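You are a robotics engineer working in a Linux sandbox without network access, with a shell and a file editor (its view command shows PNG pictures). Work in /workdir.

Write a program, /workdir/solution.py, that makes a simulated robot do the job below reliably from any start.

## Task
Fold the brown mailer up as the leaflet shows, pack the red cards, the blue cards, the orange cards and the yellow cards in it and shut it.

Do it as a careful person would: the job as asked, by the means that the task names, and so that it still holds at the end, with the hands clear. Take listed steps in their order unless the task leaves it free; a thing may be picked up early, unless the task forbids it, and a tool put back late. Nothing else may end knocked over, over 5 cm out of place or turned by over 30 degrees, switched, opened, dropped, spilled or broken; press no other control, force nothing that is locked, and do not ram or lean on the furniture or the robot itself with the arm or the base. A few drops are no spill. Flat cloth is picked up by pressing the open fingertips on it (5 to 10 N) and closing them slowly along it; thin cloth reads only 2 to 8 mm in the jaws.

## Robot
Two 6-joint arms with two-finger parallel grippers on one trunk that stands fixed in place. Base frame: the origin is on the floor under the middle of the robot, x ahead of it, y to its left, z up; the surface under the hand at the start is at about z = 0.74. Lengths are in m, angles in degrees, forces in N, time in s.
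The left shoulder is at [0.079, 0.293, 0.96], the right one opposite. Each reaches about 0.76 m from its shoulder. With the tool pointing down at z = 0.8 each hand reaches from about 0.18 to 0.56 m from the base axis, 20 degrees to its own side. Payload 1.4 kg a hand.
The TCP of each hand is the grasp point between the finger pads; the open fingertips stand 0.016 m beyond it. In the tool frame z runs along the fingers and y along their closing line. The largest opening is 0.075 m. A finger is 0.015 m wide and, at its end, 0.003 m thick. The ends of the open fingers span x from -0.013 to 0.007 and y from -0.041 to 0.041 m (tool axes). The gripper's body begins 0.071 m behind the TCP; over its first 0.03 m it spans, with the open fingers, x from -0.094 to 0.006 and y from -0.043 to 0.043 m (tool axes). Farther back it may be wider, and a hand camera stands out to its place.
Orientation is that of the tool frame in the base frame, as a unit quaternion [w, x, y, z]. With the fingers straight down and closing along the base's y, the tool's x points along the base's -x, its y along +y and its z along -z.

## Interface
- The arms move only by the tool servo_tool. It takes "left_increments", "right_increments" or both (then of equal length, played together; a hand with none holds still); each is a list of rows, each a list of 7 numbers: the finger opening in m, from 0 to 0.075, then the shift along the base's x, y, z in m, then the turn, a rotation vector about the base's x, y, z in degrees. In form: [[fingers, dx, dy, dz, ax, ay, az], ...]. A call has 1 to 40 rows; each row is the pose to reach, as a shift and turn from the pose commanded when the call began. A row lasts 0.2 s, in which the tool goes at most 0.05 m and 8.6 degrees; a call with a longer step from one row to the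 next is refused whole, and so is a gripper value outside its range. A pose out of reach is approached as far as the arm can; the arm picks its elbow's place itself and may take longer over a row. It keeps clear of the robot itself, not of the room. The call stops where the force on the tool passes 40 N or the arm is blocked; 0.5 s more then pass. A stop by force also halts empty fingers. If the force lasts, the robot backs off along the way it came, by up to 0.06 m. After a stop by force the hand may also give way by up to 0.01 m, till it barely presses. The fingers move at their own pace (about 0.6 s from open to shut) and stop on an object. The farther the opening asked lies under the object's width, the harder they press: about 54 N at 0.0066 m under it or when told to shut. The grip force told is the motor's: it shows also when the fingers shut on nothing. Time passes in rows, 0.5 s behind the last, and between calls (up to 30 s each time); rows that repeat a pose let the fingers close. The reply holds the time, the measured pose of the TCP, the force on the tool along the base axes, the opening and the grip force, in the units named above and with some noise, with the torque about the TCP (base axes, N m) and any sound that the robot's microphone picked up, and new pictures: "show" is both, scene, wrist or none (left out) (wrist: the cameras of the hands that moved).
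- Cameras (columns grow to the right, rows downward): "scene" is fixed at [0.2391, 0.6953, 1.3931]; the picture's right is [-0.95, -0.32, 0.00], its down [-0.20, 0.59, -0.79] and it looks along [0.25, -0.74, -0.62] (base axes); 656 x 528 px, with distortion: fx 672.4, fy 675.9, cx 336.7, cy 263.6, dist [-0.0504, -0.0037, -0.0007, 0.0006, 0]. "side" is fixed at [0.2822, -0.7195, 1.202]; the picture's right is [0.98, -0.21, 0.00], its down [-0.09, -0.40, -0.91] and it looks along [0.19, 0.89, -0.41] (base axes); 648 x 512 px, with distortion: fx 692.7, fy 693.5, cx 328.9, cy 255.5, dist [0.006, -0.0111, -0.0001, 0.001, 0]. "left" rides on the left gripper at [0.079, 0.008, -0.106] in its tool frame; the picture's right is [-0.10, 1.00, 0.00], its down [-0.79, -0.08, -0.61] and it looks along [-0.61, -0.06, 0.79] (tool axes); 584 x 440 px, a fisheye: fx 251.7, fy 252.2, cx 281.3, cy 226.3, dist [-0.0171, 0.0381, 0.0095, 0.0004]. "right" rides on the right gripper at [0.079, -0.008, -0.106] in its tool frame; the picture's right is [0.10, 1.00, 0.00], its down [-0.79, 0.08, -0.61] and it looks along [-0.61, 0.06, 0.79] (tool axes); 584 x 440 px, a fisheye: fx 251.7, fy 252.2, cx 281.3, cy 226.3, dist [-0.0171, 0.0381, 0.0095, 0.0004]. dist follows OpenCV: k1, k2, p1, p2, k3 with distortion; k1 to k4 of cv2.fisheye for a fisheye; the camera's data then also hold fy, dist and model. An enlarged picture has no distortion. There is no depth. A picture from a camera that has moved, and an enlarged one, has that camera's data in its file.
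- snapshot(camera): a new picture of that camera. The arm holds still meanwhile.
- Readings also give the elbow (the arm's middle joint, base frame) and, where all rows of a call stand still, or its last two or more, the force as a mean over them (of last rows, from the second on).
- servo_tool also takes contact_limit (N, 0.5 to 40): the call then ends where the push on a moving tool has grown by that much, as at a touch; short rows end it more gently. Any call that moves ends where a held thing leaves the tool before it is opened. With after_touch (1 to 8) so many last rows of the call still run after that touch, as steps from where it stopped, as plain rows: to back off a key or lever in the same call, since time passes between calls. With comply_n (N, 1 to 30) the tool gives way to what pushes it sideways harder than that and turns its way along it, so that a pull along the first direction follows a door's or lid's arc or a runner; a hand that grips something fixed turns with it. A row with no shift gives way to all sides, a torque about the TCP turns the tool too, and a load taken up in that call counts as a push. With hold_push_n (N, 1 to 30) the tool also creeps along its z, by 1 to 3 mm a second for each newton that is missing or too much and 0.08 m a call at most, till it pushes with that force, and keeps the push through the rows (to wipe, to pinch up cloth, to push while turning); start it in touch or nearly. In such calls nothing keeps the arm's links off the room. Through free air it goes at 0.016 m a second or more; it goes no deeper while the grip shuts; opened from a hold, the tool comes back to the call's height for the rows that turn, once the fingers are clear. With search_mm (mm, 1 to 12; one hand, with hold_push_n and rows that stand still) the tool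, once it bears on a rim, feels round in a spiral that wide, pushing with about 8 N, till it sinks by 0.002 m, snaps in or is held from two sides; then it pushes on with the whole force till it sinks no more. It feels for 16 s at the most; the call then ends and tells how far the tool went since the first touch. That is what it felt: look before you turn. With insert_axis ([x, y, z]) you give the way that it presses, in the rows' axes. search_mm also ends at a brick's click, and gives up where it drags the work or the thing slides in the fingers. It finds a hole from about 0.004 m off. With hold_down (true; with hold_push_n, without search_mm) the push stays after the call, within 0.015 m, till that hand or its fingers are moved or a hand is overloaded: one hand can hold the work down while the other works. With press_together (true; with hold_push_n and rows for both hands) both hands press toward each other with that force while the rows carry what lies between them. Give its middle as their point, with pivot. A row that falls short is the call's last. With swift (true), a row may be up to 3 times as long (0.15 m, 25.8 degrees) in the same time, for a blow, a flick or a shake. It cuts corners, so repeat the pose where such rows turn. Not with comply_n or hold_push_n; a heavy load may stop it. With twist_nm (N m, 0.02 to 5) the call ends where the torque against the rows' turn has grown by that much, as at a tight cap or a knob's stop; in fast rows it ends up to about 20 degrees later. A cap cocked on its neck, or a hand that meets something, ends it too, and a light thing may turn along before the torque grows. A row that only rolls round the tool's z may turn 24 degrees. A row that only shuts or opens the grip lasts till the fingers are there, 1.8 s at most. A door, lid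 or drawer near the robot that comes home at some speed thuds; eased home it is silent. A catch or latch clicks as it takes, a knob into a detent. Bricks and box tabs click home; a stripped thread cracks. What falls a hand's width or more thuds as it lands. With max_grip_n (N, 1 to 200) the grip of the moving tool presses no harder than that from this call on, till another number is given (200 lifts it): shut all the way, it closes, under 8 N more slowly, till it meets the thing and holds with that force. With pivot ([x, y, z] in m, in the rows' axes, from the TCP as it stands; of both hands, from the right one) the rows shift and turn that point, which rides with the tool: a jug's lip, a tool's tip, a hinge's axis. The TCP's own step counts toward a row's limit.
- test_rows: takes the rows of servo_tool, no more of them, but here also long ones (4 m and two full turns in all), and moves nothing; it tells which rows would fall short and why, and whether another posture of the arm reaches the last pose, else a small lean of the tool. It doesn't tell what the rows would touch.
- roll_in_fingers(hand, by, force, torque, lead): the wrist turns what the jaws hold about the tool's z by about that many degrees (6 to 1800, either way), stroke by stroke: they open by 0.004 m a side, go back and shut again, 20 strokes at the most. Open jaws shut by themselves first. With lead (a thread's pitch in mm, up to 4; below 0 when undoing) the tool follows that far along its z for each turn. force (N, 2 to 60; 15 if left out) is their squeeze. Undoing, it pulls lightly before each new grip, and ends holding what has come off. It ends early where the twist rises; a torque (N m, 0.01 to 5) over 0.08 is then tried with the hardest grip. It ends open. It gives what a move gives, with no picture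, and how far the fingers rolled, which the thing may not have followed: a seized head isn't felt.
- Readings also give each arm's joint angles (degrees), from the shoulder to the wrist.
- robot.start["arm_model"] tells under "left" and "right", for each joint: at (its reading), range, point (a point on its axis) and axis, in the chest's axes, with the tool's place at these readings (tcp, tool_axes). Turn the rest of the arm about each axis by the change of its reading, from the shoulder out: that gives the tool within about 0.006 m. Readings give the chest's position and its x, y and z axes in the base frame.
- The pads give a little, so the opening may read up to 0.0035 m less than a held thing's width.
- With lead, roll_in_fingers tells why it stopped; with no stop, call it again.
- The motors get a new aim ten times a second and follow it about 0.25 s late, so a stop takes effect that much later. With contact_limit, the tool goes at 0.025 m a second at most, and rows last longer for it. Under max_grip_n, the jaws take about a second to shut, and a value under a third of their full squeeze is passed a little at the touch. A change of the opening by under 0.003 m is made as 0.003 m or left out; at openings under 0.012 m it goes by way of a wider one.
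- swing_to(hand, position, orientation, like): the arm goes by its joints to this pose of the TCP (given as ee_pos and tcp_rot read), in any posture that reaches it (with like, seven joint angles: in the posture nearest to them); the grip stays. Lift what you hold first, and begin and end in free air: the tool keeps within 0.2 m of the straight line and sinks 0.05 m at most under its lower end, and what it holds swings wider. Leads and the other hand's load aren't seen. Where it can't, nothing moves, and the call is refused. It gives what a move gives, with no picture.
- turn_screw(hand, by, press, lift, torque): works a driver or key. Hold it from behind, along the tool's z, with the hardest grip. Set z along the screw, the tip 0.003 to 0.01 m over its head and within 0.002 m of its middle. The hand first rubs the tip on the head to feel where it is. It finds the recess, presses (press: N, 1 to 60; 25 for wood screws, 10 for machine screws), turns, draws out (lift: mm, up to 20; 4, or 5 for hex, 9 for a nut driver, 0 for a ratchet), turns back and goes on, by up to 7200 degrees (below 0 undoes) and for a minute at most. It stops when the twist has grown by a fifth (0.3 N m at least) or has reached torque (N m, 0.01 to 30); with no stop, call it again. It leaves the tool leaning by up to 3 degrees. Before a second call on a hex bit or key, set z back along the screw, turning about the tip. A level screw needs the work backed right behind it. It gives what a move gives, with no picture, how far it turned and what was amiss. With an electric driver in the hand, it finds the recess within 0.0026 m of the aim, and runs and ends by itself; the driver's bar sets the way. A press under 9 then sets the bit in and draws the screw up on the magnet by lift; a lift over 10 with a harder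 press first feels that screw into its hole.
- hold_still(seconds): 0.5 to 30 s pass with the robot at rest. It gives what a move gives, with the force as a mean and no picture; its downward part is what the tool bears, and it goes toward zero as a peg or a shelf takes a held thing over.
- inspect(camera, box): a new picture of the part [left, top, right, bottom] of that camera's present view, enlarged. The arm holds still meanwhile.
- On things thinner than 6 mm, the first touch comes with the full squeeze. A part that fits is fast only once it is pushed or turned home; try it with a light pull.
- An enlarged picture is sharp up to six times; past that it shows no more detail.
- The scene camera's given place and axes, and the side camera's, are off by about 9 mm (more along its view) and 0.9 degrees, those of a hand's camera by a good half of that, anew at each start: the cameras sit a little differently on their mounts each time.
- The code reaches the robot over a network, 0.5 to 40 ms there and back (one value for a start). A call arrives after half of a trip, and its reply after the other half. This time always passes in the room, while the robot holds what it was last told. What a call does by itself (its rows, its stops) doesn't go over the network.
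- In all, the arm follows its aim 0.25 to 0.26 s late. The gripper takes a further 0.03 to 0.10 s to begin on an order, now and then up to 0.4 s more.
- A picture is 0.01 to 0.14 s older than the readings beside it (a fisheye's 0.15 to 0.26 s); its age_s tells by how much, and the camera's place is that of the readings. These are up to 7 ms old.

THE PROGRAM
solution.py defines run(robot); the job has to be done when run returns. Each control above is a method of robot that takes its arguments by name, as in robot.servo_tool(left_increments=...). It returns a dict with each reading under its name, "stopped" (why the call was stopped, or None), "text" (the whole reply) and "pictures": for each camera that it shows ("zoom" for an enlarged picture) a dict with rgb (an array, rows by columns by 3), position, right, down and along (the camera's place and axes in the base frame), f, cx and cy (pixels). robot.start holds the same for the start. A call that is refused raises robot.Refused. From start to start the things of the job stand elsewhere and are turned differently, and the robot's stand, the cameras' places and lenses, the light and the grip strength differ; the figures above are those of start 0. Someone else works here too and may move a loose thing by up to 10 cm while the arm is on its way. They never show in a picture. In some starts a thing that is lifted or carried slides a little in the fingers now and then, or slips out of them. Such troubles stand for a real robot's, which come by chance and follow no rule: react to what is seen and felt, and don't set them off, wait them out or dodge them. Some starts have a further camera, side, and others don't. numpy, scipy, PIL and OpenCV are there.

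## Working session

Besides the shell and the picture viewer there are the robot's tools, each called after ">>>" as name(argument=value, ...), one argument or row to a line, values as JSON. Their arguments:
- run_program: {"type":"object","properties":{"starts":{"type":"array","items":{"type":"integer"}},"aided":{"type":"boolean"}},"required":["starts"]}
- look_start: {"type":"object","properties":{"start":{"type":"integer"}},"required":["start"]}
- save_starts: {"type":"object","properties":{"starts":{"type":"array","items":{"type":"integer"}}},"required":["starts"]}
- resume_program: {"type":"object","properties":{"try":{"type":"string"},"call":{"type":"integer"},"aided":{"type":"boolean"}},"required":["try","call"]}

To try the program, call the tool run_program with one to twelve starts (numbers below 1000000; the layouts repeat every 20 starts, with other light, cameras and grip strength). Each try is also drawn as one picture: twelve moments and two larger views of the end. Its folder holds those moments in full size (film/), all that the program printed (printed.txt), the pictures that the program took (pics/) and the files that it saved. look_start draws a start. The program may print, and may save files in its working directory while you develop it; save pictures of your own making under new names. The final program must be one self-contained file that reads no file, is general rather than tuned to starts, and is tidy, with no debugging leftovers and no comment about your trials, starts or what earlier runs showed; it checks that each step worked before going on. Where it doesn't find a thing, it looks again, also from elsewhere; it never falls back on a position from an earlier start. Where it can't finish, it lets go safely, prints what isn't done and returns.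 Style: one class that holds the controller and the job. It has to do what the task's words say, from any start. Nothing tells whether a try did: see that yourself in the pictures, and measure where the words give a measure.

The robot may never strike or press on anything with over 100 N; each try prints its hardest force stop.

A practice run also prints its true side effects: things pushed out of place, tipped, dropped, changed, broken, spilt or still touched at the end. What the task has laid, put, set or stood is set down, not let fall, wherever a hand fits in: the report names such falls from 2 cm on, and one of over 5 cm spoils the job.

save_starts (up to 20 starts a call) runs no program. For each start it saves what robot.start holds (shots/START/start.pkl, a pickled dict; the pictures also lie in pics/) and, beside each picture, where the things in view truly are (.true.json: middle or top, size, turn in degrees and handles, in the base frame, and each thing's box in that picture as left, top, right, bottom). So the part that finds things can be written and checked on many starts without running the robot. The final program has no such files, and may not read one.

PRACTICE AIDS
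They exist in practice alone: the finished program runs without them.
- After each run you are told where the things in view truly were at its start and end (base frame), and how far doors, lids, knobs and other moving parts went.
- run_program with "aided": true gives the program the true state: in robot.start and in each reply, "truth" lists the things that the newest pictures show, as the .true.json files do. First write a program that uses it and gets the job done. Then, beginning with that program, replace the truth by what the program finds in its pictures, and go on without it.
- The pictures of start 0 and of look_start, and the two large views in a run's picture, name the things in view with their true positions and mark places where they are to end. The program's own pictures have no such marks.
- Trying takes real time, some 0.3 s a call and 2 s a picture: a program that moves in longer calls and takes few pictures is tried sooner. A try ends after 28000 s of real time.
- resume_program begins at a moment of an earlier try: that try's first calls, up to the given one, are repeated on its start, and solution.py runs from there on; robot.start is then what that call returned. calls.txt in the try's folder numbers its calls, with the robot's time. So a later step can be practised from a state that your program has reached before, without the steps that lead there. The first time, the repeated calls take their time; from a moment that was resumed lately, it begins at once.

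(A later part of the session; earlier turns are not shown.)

```bash
cd /workdir && python3 tmp/sm.py 122 | sed 's/<WARN moved [^>]*>//g; s/settle([^)]*)//g; s/<still[^|]*//; s/  */ /g' | cut -c1-620
```

```text
227: |cal=58| shift:r Pr . shift:y Py op0.0 <WARN lay flat yellow [ 457.7 -268.5 749. ] [ 0. 0. 10.] #88> . shift:y Py .. |arr=120| wL10 wL100 |wing=163| flap77 wR7 wR91 |lid=233| back73 front10 front20 front82 iL13 iR-1 iR14 |walls=339| feL89 beL94 feR91 beR93 |ears=455| front86 lid-75 |side1=497| lid-74 |side2=526| Pr . Pb . Po . Py . |packed=618| lid4 lid4 lid31 lid89 |end=695|
229: |cal=58| shift:y Py . shift:o Po . shift:b Pb .. |arr=137| wL12 wL94 |wing=184| flap69 wR11 wR98 |lid=258| back74 front14 front24 front85 iL15 iR15 |walls=352| STOP#354(right 40 N ) op0.0 front85 feL92 beL93 feR95 beR94 |ears=480| front88 lid-74 |side1=519| lid-72 |side2=552| drag:r . shift:o Po . drag:r .. Pr . Pb .. Po . Py . |packed=724| lid4 lid3 lid26 lid91 |end=802|
231: |cal=58| shift:r Pr ... |arr=102| wL11 wL99 |wing=147| flap77 wR11 wR93 |lid=219| . back73 front12 front22 front87 . iL15 iR15 |walls=335| feL92 beL93 feR91 beR92 |ears=454| front87 lid-73 |side1=500| lid-73 |side2=533| Pr . Pb . Po . drag:y . Py . |packed=632| lid5 lid4 lid28 lid89 |end=713|
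232: |cal=58| .. |arr=77| wL11 wL100 |wing=122| flap64 . wR11 wR93 |lid=204| . back73 front12 front22 front88 . iL3 iL12 iR13 |walls=331| feL92 beL92 feR91 beR92 |ears=440| front86 lid-74 |side1=484| lid-73 |side2=515| drag:r .. <SETBACK 675 j.pack_all() the red cards are not in the mailer>
233: |cal=58| shift:b Pb . shift:r Pr . shift:y Py .. |arr=129| wL11 wL99 |wing=172| flap0 flap66 wR11 wR95 |lid=273| back73 front12 front23 front89 iL14 iR15 |walls=367| feL87 beL89 feR92 beR96 |ears=477| front87 lid-76 |side1=523| lid-75 |side2=556| Pr . Pb . Po . Py . |packed=651| lid3 lid3 lid30 lid91 |end=726|
235: |cal=58| shift:b Pb . shift:r Pr .. |arr=106| wL12 wL101 |wing=149| flap72 wR10 wR96 |lid=221| back74 front12 front22 front84 iL16 iR15 |walls=319| feL94 beL93 feR92 beR94 |ears=433| front87 lid-73 |side1=475| lid-72 |side2=505| drag:r . Pr . Pb op0.0 <WARN lay flat blue [ 411.5 -115.7 749. ] [ 0. 0. 10.] #553> . Pb . shift:o Po . Po . Py . |packed=647| lid5 lid5 lid28 lid87 |end=725|
237: |cal=58| shift:r Pr ... |arr=103| wL12 wL98 |wing=149| flap71 wR11 wR97 |lid=219| . back74 front10 front20 front87 . iL14 iR14 |walls=328| feL91 beL91 feR90 beR94 |ears=437| front85 lid-73 |side1=474| lid-73 |side2=507| Pr op0.0 <WARN lay flat red [476.1 307.3 749. ] [ 0. 0. 10.] #525> . Pr . drag:b . Pb op0.0 <WARN lay flat blue [438.4 -62.3 749. ] [ 0. 0. 10.] #582> . Pb op0.0 <WARN lay flat blue [ 437.9 -121.3 749. ] [ 0. 0. 10.] #607> .. Pb . shift:o Po . Po . drag:y . Py . |packed=737| lid5 lid5 lid27 lid89 |end=814|
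238: 
239: |cal=58| shift:r Pr . shift:b Pb op0.0 <WARN lay flat blue [ 399.9 -189.5 749. ] [ 0. 0. 10.] #86> . shift:b Pb .. |arr=134| wL10 wL96 |wing=174| flap68 wR7 wR93 |lid=247| back74 front11 front21 front83 iL13 iR13 |walls=350| feL91 beL88 feR93 beR94 |ears=455| front87 lid-74 |side1=495| lid-73 |side2=528| Pr . Pb . drag:o . Po . Py . |packed=634| lid4 lid4 lid25 lid89 |end=714|
246: |cal=58| shift:r Pr . shift:b Pb <SETBACK 88 j.arrange() a pose is out of reach>
249: |cal=58| shift:y Py . shift:o Po . shift:b Pb .. |arr=125| wL11 wL98 |wing=167| flap71 . wR12 wR94 |lid=248| back74 front11 front21 front84 iL15 iR12 |walls=341| feL93 beL93 feR93 beR95 |ears=450| front85 lid-74 |side1=491| lid-74 |side2=526| drag:r . shift:o Po . drag:r .. Pr . Pb . Po . Py . |packed=683| lid5 lid5 lid30 lid89 |end=759|
252: |cal=58| .. |arr=78| wL11 wL98 |wing=124| flap67 wR11 wR93 |lid=194| . back73 front12 front21 front84 . iL13 iR13 |walls=310| feL93 beL94 feR90 beR93 |ears=425| front86 lid-75 |side1=461| lid-74 |side2=491| drag:r . drag:o . drag:r .. Pr . Pb . Po . drag:y . drag:y . Py . |packed=667| lid6 lid6 lid28 lid89 |end=744|
```

```bash
cd /workdir && wc -l src/* && cat src/00_head.py src/05_vision.py src/08_class.py src/10_arm.py 2>/dev/null | head -700
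```

```text
   177 src/00_head.py
   275 src/05_vision.py
     8 src/08_class.py
   218 src/10_arm.py
   155 src/20_look.py
   315 src/25_pack.py
   659 src/30_fold.py
   162 src/90_dev.py
     1 src/cfg.json
    15 src/x1.txt
  1985 total
"""Folds a roll-end mailer, packs four packs of cards in it and shuts it.

Lengths are in mm and angles in degrees, except joint angles (radians). The mailer's frame has its
origin in the middle of the base panel, u toward the lid, v to the left and w up.
"""
import re
from collections import namedtuple
from contextlib import suppress
from functools import partial
from itertools import islice, product

import cv2
import numpy as np
from scipy.optimize import least_squares, minimize
from scipy.spatial.transform import Rotation

LEFT, RIGHT = 1, -1
HAND = {LEFT: 'left', RIGHT: 'right'}
JOINTS = [0, 1, 3, 4, 5, 6]
U, V, W = np.eye(3)

SERVO_GIVE = np.radians([0.72, 0.72, 0.72, 5.3, 5.3, 5.3])  # per N m
DRIVE_GIVE = np.radians([0.0, 0.04, 0.14, 0.5, 0.5, 0.5])  # per N m, unseen by the encoders
JOINT_LAG = np.radians([0.12, 0.3, 0.25, 0.2, 0.23, 0.14])  # from friction
BACKLASH = np.radians([0.12, 0, 0, 0, 0, 0])
LINK_WEIGHT = 9.81 * np.array([0.2, 1.47, 0.98, 0.47, 0.40, 0.75])
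TIP = np.array([-3.0, 0.0, 16.0])
CORNER = np.array([3.0, 0.0, 16.0])  # of the fingertip, on the camera's side
# Balls that hold the gripper's body and its camera: x, y, z in the tool's frame, and the radius.
BULK = np.array([(90, 0, -118, 18), (45, 0, -125, 8), (-44, 0, -105, 28), (-44, 0, -135, 28), (-88, 0, -66, 10),
                 (-3, 38, -85, 10), (-3, -38, -85, 10), (-78, 35, -88, 10), (-78, -35, -88, 10)], float)
JOINT_MARGIN = np.radians([6, 6, 20, 6, 6, 6])
HALF = 1.5  # half the card's thickness
COLOURS = 'red', 'blue', 'orange', 'yellow'
PACK = np.array([34, 22.5, 9])  # half of a pack's size
STANCES = (0, 0, 0), (90, 0, 0), (0, 90, 0), (0, 55, 0), (0, -55, 0)  # of a pack: flat, on edge, on end, leaning
TILTS = 22, 30, 10, 37, 0, -12, 26, 16  # of the hand along a pack that it takes
# How a hand may lean to draw a pack along: a fingertip that leans by more than 43 degrees slips.
DRAG_TILTS = ((0, 38, 0), (0, 38, 20), (0, 25, 0), (25, 25, 0), (0, 25, 70), (-33, 20, 90), (33, 20, 0), (0, 38, 45),
              (0, 41, 10), (-38, 0, 90), (-38, 0, 110), (38, 0, -45), (-41, 0, 105), (41, 0, -75), (35, 22, -40),
              (-40, -8, 120))
# Each pack's place in the box, u and side, and how the hand rolls there to lean away from the nearer wall.
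QUARTERS = dict(zip(COLOURS, [(30, LEFT, -16), (30, RIGHT, -16), (-26, LEFT, 11), (-26, RIGHT, 11)]))
PACKING_TILTS = 22, 28, 16  # of the hand, that keep it clear of the box's side walls
REACHES = 16, 12, 8, 6, 4, 3, 2, 2  # pixels searched for an edge, round by round
OUTLINE = 0.55  # the evidence of an edge that shows only as card against table
TABLE = 740.0
CELL = 4.0
GRID = np.stack(np.meshgrid(np.arange(80, 880, CELL), np.arange(-520, 520, CELL), TABLE, indexing='ij'), -1)[:, :, 0]
WORKTOP = GRID[50:140, 50:190]
GREEN = -0.04, 0.11, 100  # how red, how yellow and how bright the table top is

# Where a hand looks at the flat blank from: x, y, height, and how it leans out, ahead and swings.
LOOKOUTS = [(360, 230, 130, 40, 10, 0), (400, 160, 110, 0, -25, -55), (290, 0, 130, -15, -15, -55),
            (290, -30, 160, 0, 42, 0), (290, 150, 160, -25, 42, 0), (360, 160, 110, 55, 42, 30),
            (330, 80, 110, 0, -25, 115), (480, 80, 160, -15, 5, 115), (380, 120, 140, 0, 20, 80),
            (440, 230, 110, -25, 42, 60), (440, 270, 170, 0, 15, 0), (300, 290, 170, 0, 5, 0)]

View = namedtuple('View', 'picture maps eye play')
Way = namedtuple('Way', 'pose grip push at', defaults=[np.zeros(3), TIP])
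Fit = namedtuple('Fit', 'score box angles')
Panel = namedtuple('Panel', 'parent axis point outline')


def sin(a):
    return np.sin(np.radians(a))


def cos(a):
    return np.cos(np.radians(a))


def unit(v):
    return np.asarray(v, float) / np.linalg.norm(v)


def rot(v):
    return cv2.Rodrigues(np.asarray(v, float))[0]


def turn(axis, angle):
    return rot(np.asarray(axis) * np.radians(angle))


def rotvec(R):
    return Rotation.from_matrix(R).as_rotvec()


def pose(R, p):
    T = np.eye(4)
    T[:3, :3], T[:3, 3] = R, p
    return T


def inv(T):
    return pose(T[:3, :3].T, -T[:3, :3].T @ T[:3, 3])


def hinge(axis, point, radians):
    R = rot(np.asarray(axis) * radians)
    return pose(R, point - R @ point)


def apply(T, P):
    return np.asarray(P, float) @ T[:3, :3].T + T[:3, 3]


def blend(A, B, t):
    R = rot(t * rotvec(B[:3, :3] @ A[:3, :3].T)) @ A[:3, :3]
    return pose(R, A[:3, 3] + t * (B[:3, 3] - A[:3, 3]))


def lean(side, out=0.0, ahead=0.0, swing=0.0):
    """Fingers down and camera toward the robot; the wrist then leans `out` to its side, the fingers
    point `ahead`, and the camera swings outward about the upright."""
    return turn(W, -side * swing) @ turn(U, -side * out) @ turn(V, 180 - ahead)


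def inside(outline, P):
    x, y = P[:, 0, None], P[:, 1, None]
    a, b = outline, np.roll(outline, -1, 0)
    cross = (b[:, 0] - a[:, 0]) * (y - a[:, 1]) / (b[:, 1] - a[:, 1] + 1e-12) + a[:, 0]
    return (((a[:, 1] > y) != (b[:, 1] > y)) & (x < cross)).sum(1) % 2 == 1


def finger_points(grip, which=(1, -1)):
    """Points on the fingers' faces, in the tool's frame."""
    h = np.r_[np.arange(0, 40, 1.0), np.arange(40, 79, 3.0)][:, None]
    back = np.interp(h, [0, 48, 60, 66], [-9, -50, -72, -92])
    x = back + (3.5 - back) * np.linspace(0, 1, 7)
    thick = np.interp(h, [0, 26, 65], [2.5, 7, 23])
    faces = [np.broadcast_arrays(x, k * (grip / 2 + t), TIP[2] - h) for k in which for t in (0, thick)]
    return np.concatenate([np.stack(f, -1).reshape(-1, 3) for f in faces])


def blank_panels():
    panels = {}

    def add(name, parent, axis, point, outline):
        panels[name] = Panel(parent, axis, np.array(point, float), np.array(outline, float))

    def mirror(points):
        return [(u, -v) for u, v in points][::-1]

    notch = [(-121.7 + 11 * cos(a), 11 * sin(a)) for a in np.linspace(90, -90, 7)]
    corner = [(278 + 20 * cos(a), 57 + 20 * sin(a)) for a in np.linspace(0, 90, 5)] + [(246.6, 77)]
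    ear = [(67.3, 90), (120, 90), (117, 126), (104, 148.7), (71, 148.7), (67.3, 145)]
    half = [(61.2, 158.1), (58.5, 213.2), (46, 213.2), (43.5, 216.6), (24, 216.6), (21.5, 213.2)]
    wing = [(124, 82), (240, 82), (224, 130), (177, 130), (160, 122.3), (143, 111), (131, 98)]
    add('base', None, V, (0, 0, 0), [(-64, -93.3), (64, -93.3), (64, 93.3), (-64, 93.3)])
    add('front', 'base', V, (-64, 0, 0), [(-64, -90), (-64, 90), (-121.7, 90)] + notch + [(-121.7, -90)])
    add('back', 'base', -V, (64, 0, 0), [(64, -90), (122.3, -90), (122.3, 90), (64, 90)])
    add('lid', 'back', -V, (122.3, 0, 0), [(122.3, -82), (246.6, -82), (246.6, 82), (122.3, 82)])
    add('flap', 'lid', -V, (246.6, 0, 0), mirror(corner) + corner)
    for s in HAND:
        for name, parent, v, outline in (
                ('back ear', 'back', 90, ear),
                ('front ear', 'front', 90, [(-u, v) for u, v in ear][::-1]),
                ('outer', 'base', 93.3, [(-65.5, 93.3), (65.5, 93.3), (65.5, 151.3), (-65.5, 151.3)]),
                ('top', ('outer', s), 151.3, [(-61.5, 151.3), (61.5, 151.3), (61.2, 158.1), (-61.2, 158.1)]),
                ('inner', ('top', s), 158.1, half + [(-u, v) for u, v in half][::-1]),
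                ('wing', 'lid', 82, wing)):
            add((name, s), parent, s * U, (0, s * v, 0), outline if s > 0 else mirror(outline))
    return panels


PANELS = blank_panels()


def panel_poses(angles):
    """Where each panel's flat coordinates lie in the mailer's frame, for these crease angles."""
    poses = {None: np.eye(4)}
    for name, p in PANELS.items():
        poses[name] = poses[p.parent] @ hinge(p.axis, p.point, np.radians(angles.get(name, 0)))
    return poses


def rim(outline, step=5):
    """Points along an outline, and the outward direction at each."""
    points, normals = [], []
    for a, b in zip(outline, np.roll(outline, -1, 0)):
        count = max(1, round(np.linalg.norm(b - a) / step))
        normal = unit([b[1] - a[1], a[0] - b[0]])
        points += [a + (b - a) * (i + 0.5) / count for i in range(count)]
        normals += [-normal if inside(outline, ((a + b) / 2 + normal)[None])[0] else normal] * count
    return np.c_[points, np.zeros(len(points))], np.c_[normals, np.zeros(len(points))]


RIM, RIM_OUT = map(np.concatenate, zip(*(rim(p.outline) for p in PANELS.values())))
RIM_PANEL = np.concatenate([[i] * len(rim(p.outline)[0]) for i, p in enumerate(PANELS.values())])


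def frames(box, angles):
    poses = panel_poses(angles)
    return box @ np.array([poses[name] for name in PANELS])


def carried(poses, P):
    return np.einsum('nij,nj->ni', poses[:, :3, :3], P) + poses[:, :3, 3]


def first_hit(poses, eye, P, own):
    """How far behind each point the ray from the eye meets a panel other than the point's own."""
    behind = np.full(len(P), np.inf)
    for i, (T, panel) in enumerate(zip(poses, PANELS.values())):
        e, Q = apply(inv(T), eye), apply(inv(T), P)
        t = e[2] / (e[2] - Q[:, 2] + 1e-9)
        hit = e + t[:, None] * (Q - e)
        within = ((hit[:, :2] > panel.outline.min(0)) & (hit[:, :2] < panel.outline.max(0))).all(1)
        near = np.flatnonzero((own != i) & (t > 0) & within)
        near = near[inside(panel.outline, hit[near])]
        behind[near] = np.minimum(behind[near], (t[near] - 1) * np.linalg.norm(Q[near] - e, axis=1))
    return behind


def visible_rim(poses, eye, panels):
    """Of these panels' faces toward the eye, the rim points that show: their numbers and flat coordinates."""
    index = np.flatnonzero(np.isin(RIM_PANEL, panels))
    own = RIM_PANEL[index]
    T = poses[own]
    facing = ((eye - carried(T, RIM[index])) * T[:, :3, 2]).sum(1) / np.linalg.norm(eye - carried(T, RIM[index]), axis=1)
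    flat = RIM[index] + HALF * np.sign(facing)[:, None] * W
    shows = (np.abs(facing) > 0.15) & (first_hit(poses, eye, carried(T, flat - 3.5 * RIM_OUT[index]), own) > 0)
    for beyond in (1, 3):
        shows &= first_hit(poses, eye, carried(T, RIM[index] + beyond * RIM_OUT[index]), own) > 2.5
    return index[shows], flat[shows]


def project(picture, P):
    """The pixels of points in the camera's frame."""
    fisheye = picture.get('model') == 'fisheye'
    radius = np.hypot(P[..., 0], P[..., 1]) + 1e-9
    angle = np.minimum(np.arctan2(radius, P[..., 2]), 1.4 if fisheye else 0.85)
    t = angle if fisheye else np.tan(angle)
    t = t * np.polyval([*list(picture.get('dist', []))[:4 if fisheye else 2][::-1], 1], t * t)
    focal = picture['f'], picture.get('fy', picture['f'])
    return P[..., :2] * (t / radius)[..., None] * focal + (picture['cx'], picture['cy'])


def sample(image, pixels):
    return cv2.remap(image, np.float32(pixels), None, cv2.INTER_LINEAR).astype(np.float32)


def camera_pose(picture):
    axes = Rotation.from_matrix(np.c_[picture['right'], picture['down'], picture['along']])
    return pose(axes.as_matrix(), 1000 * np.array(picture['position']))


def materials(picture):
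    """A picture's masks of card, table and paper and of the packs' colours, and its shade and hue.
    The green table top tells the camera's colour cast; glare makes colours paler."""
    r, g, b = cv2.GaussianBlur(picture['rgb'].astype(np.float32), (0, 0), 0.7).transpose(2, 0, 1)
    red, yellow = (r - g) / (r + g + 8), (g - b) / (g + b + 8)
    top = sample(np.dstack([red, yellow, g]), project(picture, apply(inv(camera_pose(picture)), WORKTOP)))
    green = top[(top[..., 0] < 0.005) & (np.abs(top[..., 1] - 0.1) < 0.055) & (top[..., 2] > 50)] - GREEN
    cast = np.median(np.r_[green, np.zeros((100, 3))], 0).astype(np.float32)
    red, yellow = red - cast[0], yellow - cast[1]
    glare, bright = np.clip((r - 215) / 30, 0, 1), g > np.clip(135 + 1.3 * cast[2], 130, 200)
    lemon = (red > -0.04 * glare) & (red < 0.16) & (yellow > np.maximum(0.19, 0.22 + 0.9 * red + glare * (red - 0.08)))
    orange = (red > np.where(r > 140, 0.16 - 0.1 * glare, 0.24)) & (yellow > np.maximum(0.85 * red, 0.26 - 0.05 * glare)) & ~lemon
    masks = dict(card=(red > 0.02) & (red < 0.24) & (yellow > 0.09) & (yellow < 0.22 + 0.9 * red) & (r > 25) & ~orange,
                 table=(red < 0.005) & (yellow > 0.02) & (yellow - red > 0.1) & (g > 25) & (r < 225),
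                 paper=(np.abs(red - 0.02) < 0.05) & (np.abs(yellow - 0.03) < 0.06) & bright,
                 red=(red > 0.2) & (yellow < 0.65 * red), orange=orange, yellow=lemon,
                 blue=(red < -0.05) & (yellow < -0.04))
    return {'shade': np.dstack([np.log(r + 12), 1.5 * red]), **{name: np.uint8(mask) for name, mask in masks.items()}}


def pixels(view, P):
    return project(view.picture, apply(inv(view.eye), P))


def from_above(view, material, height):
    """A material's mask on the map's grid, at a height over the table."""
    return sample(view.maps[material], pixels(view, GRID + height * W))


def edge_evidence(view, poses, reach, panels=range(len(PANELS)), outline=0.0):
    """Searches the picture across each visible rim point for the end of a plain card face. Gives the
    points' numbers and flat coordinates, their pixels and normals, and the evidence in half pixels."""
    index, flat = visible_rim(poses, view.eye[:3, 3], panels)
    T, out = poses[RIM_PANEL[index]], RIM_OUT[index]
    at, along, beyond = (pixels(view, carried(T, flat + d)) for d in (0, np.cross(out, W), out))
    normal = (along - at)[:, ::-1] * (1, -1)
    normal *= (np.sign((normal * (beyond - at)).sum(1)) / (np.linalg.norm(normal, axis=1) + 1e-9))[:, None]
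    lines = at[:, None] + np.arange(-reach - 7, reach + 1.1, 0.5)[:, None] * normal[:, None]
    if not len(at):
        return index, flat, at, normal, np.zeros((0, 4 * reach + 1))
    shade, card, table = (sample(view.maps[name], lines) for name in ('shade', 'card', 'table'))
    step = np.linalg.norm(shade[:, 4:] - shade[:, :-4], axis=2)
    rough = np.max([step[:, i:i - 12] for i in range(7)], 0)
    evidence = np.tanh(np.maximum(0, step[:, 12:] - 1.2 * rough - 0.02) / 0.2)
    evidence = np.maximum(evidence, outline * card[:, 10:-6] * table[:, 16:])
    return index, flat, at, normal, (evidence - 0.3) * card[:, 8:-8] - 0.5 * table[:, 8:-8]


def support(views, box, angles, reach=1, **options):
    """For each rim point that the views should show, how well they do."""
    poses = frames(box, angles)
    return np.concatenate([edge_evidence(view, poses, reach, **options)[4].max(1) for view in views])


def agreement(views, box, angles):
    """The share of the mailer's edges that the views show, less much for each that has bare table in its place."""
    evidence = support(views, box, angles, outline=OUTLINE)
    return ((evidence > 0.2).sum() - 6 * (evidence < -0.4).sum()) / max(1, len(evidence))


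def nudged(T, x):
    return T @ pose(rot(np.radians(x[3:])), x[:3])
< truncated lines 323-408 >
... front wall and its
    flat ears are seen on edge, so there it counts for more if an edge is missing."""
    expected, doubt = angles.get(name, 0), 1.5 if name[0] == 'front ear' else 1
    tried = np.arange(min(expected - 45, -10), min(expected + 46, 96 if name == 'front' else 121), 2.5)
    evidence = (support(views, box, {**angles, name: a}, 2, panels=family(name)) for a in tried)
    return tried[np.argmax([np.minimum(e, doubt * e).sum() for e in evidence] - 0.03 * np.abs(tried - expected))]


def pack_corners(T):
    return apply(T, PACK * [(x, y, z) for z in (1, -1) for x, y in ((1, 1), (1, -1), (-1, -1), (-1, 1))])


def covered(packs, margin=0):
    return grown(footprint(map(pack_corners, packs)), margin)


def pack_pixels(views, colour, T):
    """Of the pixels that a pack at that pose covers: how many have its colour, its label's, and a wrong one."""
    counts = np.zeros(3)
    for view in views:
        hull = cv2.convexHull(np.float32(pixels(view, pack_corners(T))))[:, 0]
        low = np.maximum(np.int32(hull.min(0)) - 2, 0)
        window = np.s_[low[1]:max(0, int(hull[:, 1].max()) + 3), low[0]:max(0, int(hull[:, 0].max()) + 3)]
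        part = {name: image[window] for name, image in view.maps.items()}
        wrong = 0.3 * part['card'] + sum(part[name] for name in ('table', *COLOURS) if name != colour)
        if wrong.size:
            mask = cv2.fillConvexPoly(np.zeros(wrong.shape, np.uint8), np.int32(16 * (hull - low)), 255, cv2.LINE_AA, 4) / 255
            counts += [(mask * image).sum() for image in (part[colour], part['paper'], wrong)]
    return counts


def find_pack(views, colour, where, stances=STANCES[:1]):
    """The pose of the pack of that colour within a mask of the map, or None. In doubt it lies flat."""
    tint, label = (sum(from_above(view, name, 18) for view in views) for name in (colour, 'paper'))
    tint, label = cv2.GaussianBlur(tint, (0, 0), 4), cv2.GaussianBlur(label, (0, 0), 2.5)
    likely = where * (0.4 * tint + np.minimum(tint, label))
    spot = GRID[np.unravel_index(likely.argmax(), likely.shape)]

    def fit(stance, start):
        def at(x):
            return pose(turn(W, 2 * x[2]) @ R, spot + [x[0], x[1], np.abs(R[2]) @ PACK])

        R = rot(np.radians(stance))
        best = minimize(lambda x: pack_pixels(views, colour, at(x)) @ (-1, -0.7, 1), start, method='Nelder-Mead',
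                        options=dict(initial_simplex=start + np.r_[np.zeros((1, 3)), 7 * np.eye(3)], xatol=0.2, fatol=2))
        return best.fun * (0.85 if any(stance) else 1), at(best.x)

    _, T = min((fit(stance, start) for stance in stances for start in np.outer([0, 30, 60], W)), key=lambda found: found[0])
    tint, label, wrong = pack_pixels(views, colour, T)
    return T if tint > max(100, 1.2 * wrong, 0.4 * label) else None


def on_map(image, P):
    cells = np.clip(np.round((P[..., :2] - GRID[0, 0, :2]) / CELL).astype(int), 0, np.array(image.shape) - 1)
    return image[cells[..., 0], cells[..., 1]]


class Setback(Exception):
    """A step did not work and trying again did not help."""


class Stopped(Setback):
    """A move ended before its last way point."""


class MailerPacker:
    def __init__(self, robot):
        self.robot = robot
        self.reading = robot.start
        self.arm = {s: self.load_arm(s) for s in HAND}
        self.mount = {s: inv(self.read_pose(s)) @ camera_pose(self.reading['pictures'][HAND[s]]) for s in HAND}
        self.trim = {s: np.zeros(12) for s in HAND}
        self.stand = np.eye(4)
        self.aim = {s: self.read_pose(s) for s in HAND}
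        self.goal = {s: Way(self.tool(s), 1000 * self.reading[HAND[s] + '_grip_width'], np.zeros(3)) for s in HAND}
        self.drive = {s: (self.joints(s), np.zeros(6)) for s in HAND}
        self.box = np.eye(4)
        self.angles = {}
        self.last_fit = Fit(0.7, self.box, {})
        self.locked = {}
        self.packs = {}
        self.packed = {}
        self.drags = []
        self.heard = []
        self.scene = self.table = self.ground = self.edge = None
        self.near = self.borne = self.inland = self.far = self.station = None

    # ---- Kinematics ----

    def load_arm(self, s):
        start = self.robot.start
        model = start['arm_model'][HAND[s]]
        chest = pose(np.array(start['chest axes']).T, 1000 * np.array(start['chest position']))
        axes = Rotation.from_matrix(np.array(model['tool_axes']).T).as_matrix()
        return dict(at=np.radians(model['at'])[JOINTS], range=np.radians(model['range'])[JOINTS],
                    point=apply(chest, 1000 * np.array(model['point'])[JOINTS]),
                    axis=np.array([unit(model['axis'][i]) for i in JOINTS]) @ chest[:3, :3].T,
                    tool=chest @ pose(axes, 1000 * np.array(model['tcp'])))

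    def chain(self, s, q):
        """The tool's pose, and a point on and the axis of each joint."""
        arm, T, points, axes = self.arm[s], np.eye(4), [], []
        for point, axis, angle in zip(arm['point'], arm['axis'], q - arm['at']):
            points.append(T[:3, :3] @ point + T[:3, 3])
            axes.append(T[:3, :3] @ axis)
            T = T @ hinge(axis, point, angle)
        return T @ arm['tool'], np.array(points), np.array(axes)

    def solve(self, s, target, q):
        """The joint angles near q that put the tool at the target, and whether they do."""
        q = np.array(q, float)
        for _ in range(50):
            T, points, axes = self.chain(s, q)
            error = np.r_[(target[:3, 3] - T[:3, 3]) / 1000, rotvec(target[:3, :3] @ T[:3, :3].T)]
            if np.abs(error).max() < 2e-5:
                break
            J = np.vstack([np.cross(axes, T[:3, 3] - points).T / 1000, axes.T])
            step = np.linalg.solve(J.T @ J + 1e-5 * np.eye(6), J.T @ error)
            q += step * min(1, 0.4 / np.abs(step).max())
        return q, np.abs(error).max() < 1e-3

    def weight_torque(self, s, q):
        T, P, axes = self.chain(s, q)
        centres = np.array([P[1], *(P[1:5] + P[2:6]) / 2, apply(T, [-35, 0, -100])])
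        arms = np.array([LINK_WEIGHT[i:] @ (centres[i:] - P[i]) for i in range(6)]) / 1000
        return axes[:, 1] * arms[:, 0] - axes[:, 0] * arms[:, 1]

    def slack(self, s, q):
        """How far the joints truly lie from their readings."""
        return np.radians(self.trim[s][:6]) + DRIVE_GIVE * self.weight_torque(s, q)

    def read_pose(self, s):
        w, x, y, z = self.reading[HAND[s] + '_tcp_rot']
        return pose(Rotation.from_quat([x, y, z, w]).as_matrix(), 1000 * np.array(self.reading[HAND[s] + '_ee_pos']))

    def joints(self, s):
        return self.solve(s, self.read_pose(s), np.radians(self.reading[HAND[s] + '_joint angles'])[JOINTS])[0]

    def tool(self, s):
        q = self.joints(s)
        return self.stand @ self.chain(s, q + self.slack(s, q))[0]

    def tip(self, s, point=TIP):
        return apply(inv(self.box) @ self.tool(s), point)

    def load(self, s):
        """The force with which the fingertips push, from how far the joints trail their aims."""
        q = self.joints(s)
        T, points, axes = self.chain(s, q)
        levers = np.cross(axes, apply(T, TIP) - points) / 1000
        weights = 1 / np.array([3, 3, 3, 1, 1, 1])
        torque = (self.solve(s, self.aim[s], q)[0] - self.drive[s][1] - q) / SERVO_GIVE
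        return self.box[:3, :3].T @ np.linalg.lstsq(levers * weights[:, None], torque * weights, rcond=None)[0]

    def opening(self, s):
        return 1000 * self.reading[HAND[s] + '_grip_width']

    # ---- Motion ----

    def way(self, place, R, grip=0.0, point=TIP, push=(0, 0, 0)):
        """The tool's `point` at a place in the mailer's frame, pushing with a force in N."""
        return Way(self.box @ pose(R, place - R @ point), grip, self.box[:3, :3] @ push)

    def shifted(self, way, shift=(0, 0, 0), grip=None, push=(0, 0, 0)):
        R = self.box[:3, :3]
        return Way(pose(way.pose[:3, :3], way.pose[:3, 3] + R @ shift), way.grip if grip is None else grip, R @ push, way.at)

    def command(self, s, way, q):
        """The pose to ask for so that the soft arm reaches the way point and pushes as it says."""
        q, _ = self.solve(s, inv(self.stand) @ way.pose, q)
        T, points, axes = self.chain(s, q)
        torque = np.cross(axes, apply(T, way.at) - points) @ way.push / 1000
        wanted = q - self.slack(s, q) + (SERVO_GIVE + DRIVE_GIVE) * torque
        last, lead = self.drive[s]
        self.drive[s] = wanted, np.clip(lead + 2 * (wanted - last), -JOINT_LAG, JOINT_LAG)
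        return self.chain(s, sum(self.drive[s]))[0], q

    def move(self, paths, speed=120.0, rest=0, **options):
        """Runs the hands' way points side by side at a speed in mm/s."""
        paths = {s: [self.goal[s]] + (p if isinstance(p, list) else [p]) for s, p in paths.items()}
        rows = {s: [] for s in paths}
        q = {s: self.joints(s) for s in paths}
        for i in range(1, max(map(len, paths.values()))):
            legs = {s: (p[min(i - 1, len(p) - 1)], p[min(i, len(p) - 1)]) for s, p in paths.items()}
            count = max(self.row_count(a, b, speed) for a, b in legs.values())
            for s, (a, b) in legs.items():
                for t in np.arange(1, count + 1) / count:
                    way = Way(blend(a.pose, b.pose, t), *(x + t * (y - x) for x, y in zip(a[1:], b[1:])))
                    aim, q[s] = self.command(s, way, q[s])
                    rows[s].append((aim, way.grip))
        for s in paths:
            rows[s] += rows[s][-1:] * rest
            self.goal[s] = paths[s][-1]
        self.play(rows, options)

    def lag(self, s):
        return self.place(self.goal[s]) - self.tip(s)

    def settle(self, s, within=1.0, most=20.0):
        """Takes out what the hand lies off its way point, unless something holds it off. Gives what is left."""
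        for _ in range(4):
            before, asked = self.lag(s), self.aim[s]
            if not within < np.linalg.norm(before) < most:
                break
            self.drive[s] = self.joints(s), self.drive[s][1]
            self.aim[s] = reached = self.chain(s, sum(self.drive[s]))[0]
            self.move({s: self.goal[s]}, rest=1)
            self.note('settle', np.linalg.norm(before), np.linalg.norm(self.lag(s))) if np.linalg.norm(before) > 2 else 0
            within *= 1.25
            if np.linalg.norm(before) > 4 and abs(self.lag(s) @ before / (before @ before) - 1) < 0.1:
                self.aim[s] = asked @ inv(reached) @ self.aim[s]
                break
        return np.linalg.norm(self.lag(s))

    def catch_up(self, *hands):
        """Pulls harder for as long as hands that draw something along trail their way points."""
        for _ in range(5):
            lags = {s: self.box[:3, :3] @ self.lag(s) * (1, 1, 0) for s in hands}
            if max(map(np.linalg.norm, lags.values())) < 4:
                break
            pushes = {s: self.goal[s].push + 0.14 * np.clip(lags[s], -15, 15) for s in hands}
            self.move({s: self.goal[s]._replace(push=pushes[s]) for s in hands}, speed=30, rest=1)

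    @staticmethod
    def row_count(a, b, speed):
        shift = np.linalg.norm(b.pose[:3, 3] - a.pose[:3, 3]) + 2 * np.linalg.norm(b.push - a.push)
        angle = np.degrees(np.linalg.norm(rotvec(b.pose[:3, :3] @ a.pose[:3, :3].T)))
        return max(1, int(np.ceil(max(5 * shift / speed, angle / min(7, speed / 8), 1.5 * abs(b.grip - a.grip) / speed))))

    def play(self, rows, options):
        """Sends the rows. Where a call ends early for a slip or for a row just out of reach, goes on from there."""
        early, breaks = None, 0
        while any(rows.values()):
            rows = self.limit_steps(rows, 8 if early and early['slip'] else 45)
            increments = {HAND[s] + '_increments': [self.increment(s, *row) for row in path[:40]] for s, path in rows.items()}
            self.reading = self.robot.servo_tool(**increments, **options)
            text, stopped, count = self.reading['text'], self.reading['stopped'], max(map(len, rows.values()))
            self.heard += re.findall('click', text)
            early = re.search(r'row (?P<row>\d+).*((?P<slip>left the tool)|short by (?P<short>[\d.]+))', text)
            done, breaks = int(early['row']) if early else min(40, count), breaks + bool(early)
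            short = 1000 * float(early['short'] or 0) if early else 0
            if stopped:
                rows = {s: rows.get(s, [(self.aim[s], self.goal[s].grip)] * count) for s in HAND}
            for s, path in rows.items():
                aim = self.approached(s, path[:done], short) if HAND[s] + ' hand out of reach' in text else path[done - 1][0]
                self.aim[s] = self.read_pose(s) if stopped else aim
            if (breaks > 8 or short > 25) if early else stopped:
                self.goal.update({s: Way(self.tool(s), self.goal[s].grip) for s in rows})
                raise Stopped(stopped or 'a pose is out of reach')
            rows = {s: path[max(0, done - bool(stopped)):] for s, path in rows.items()}

    def approached(self, s, rows, short):
        """The arm's aim where the last row fell short: a hand that pushes on something still aims beyond where it is."""
        before, asked = ([self.aim[s]] + [T for T, _ in rows])[-2:]
        if np.linalg.norm((asked - self.read_pose(s))[:3, 3]) < short + 15:
            return self.read_pose(s)
        return blend(asked, before, short / max(short, np.linalg.norm((asked - before)[:3, 3]), 1))

    def increment(self, s, aim, grip):
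        shift, angles = aim[:3, 3] - self.aim[s][:3, 3], rotvec(aim[:3, :3] @ self.aim[s][:3, :3].T)
        return np.r_[np.clip(grip, 0, 75) / 1000, shift / 1000, np.degrees(angles)].tolist()

    def limit_steps(self, rows, longest):
        """Splits the rows that are longer than the robot takes, and the first into steps of that length."""
        last, split = {s: self.aim[s] for s in rows}, {s: [] for s in rows}
        for row in zip(*rows.values()):
            steps = [inv(last[s]) @ T for s, (T, _) in zip(rows, row)]
            count = int(max(max(np.linalg.norm(D[:3, 3]) / longest, np.linalg.norm(rotvec(D[:3, :3])) / 0.14) for D in steps)) + 1
            for s, (T, grip) in zip(rows, row):
                split[s] += [(blend(last[s], T, (i + 1) / count), grip) for i in range(count)]
                last[s] = T
            longest = 45
        return split

    def against(self, angles, panel, spot, R, grip=0.0, finger=(1, -1), gap=0.0):
        """The way point with the fingertip behind a spot of a panel's outer face, as deep as lets the
        finger just touch the panel."""
        T = panel_poses(angles)[panel]
        point = TIP + V * np.mean(finger) * grip / 2
        points = (finger_points(grip, finger) - point) @ R.T @ T[:3, :3] + [*spot, 0]
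        depth = points[inside(PANELS[panel].outline, points), 2].max(initial=0)
        return self.way(apply(T, [*spot, -HALF - depth - gap]), R, grip, point)
```

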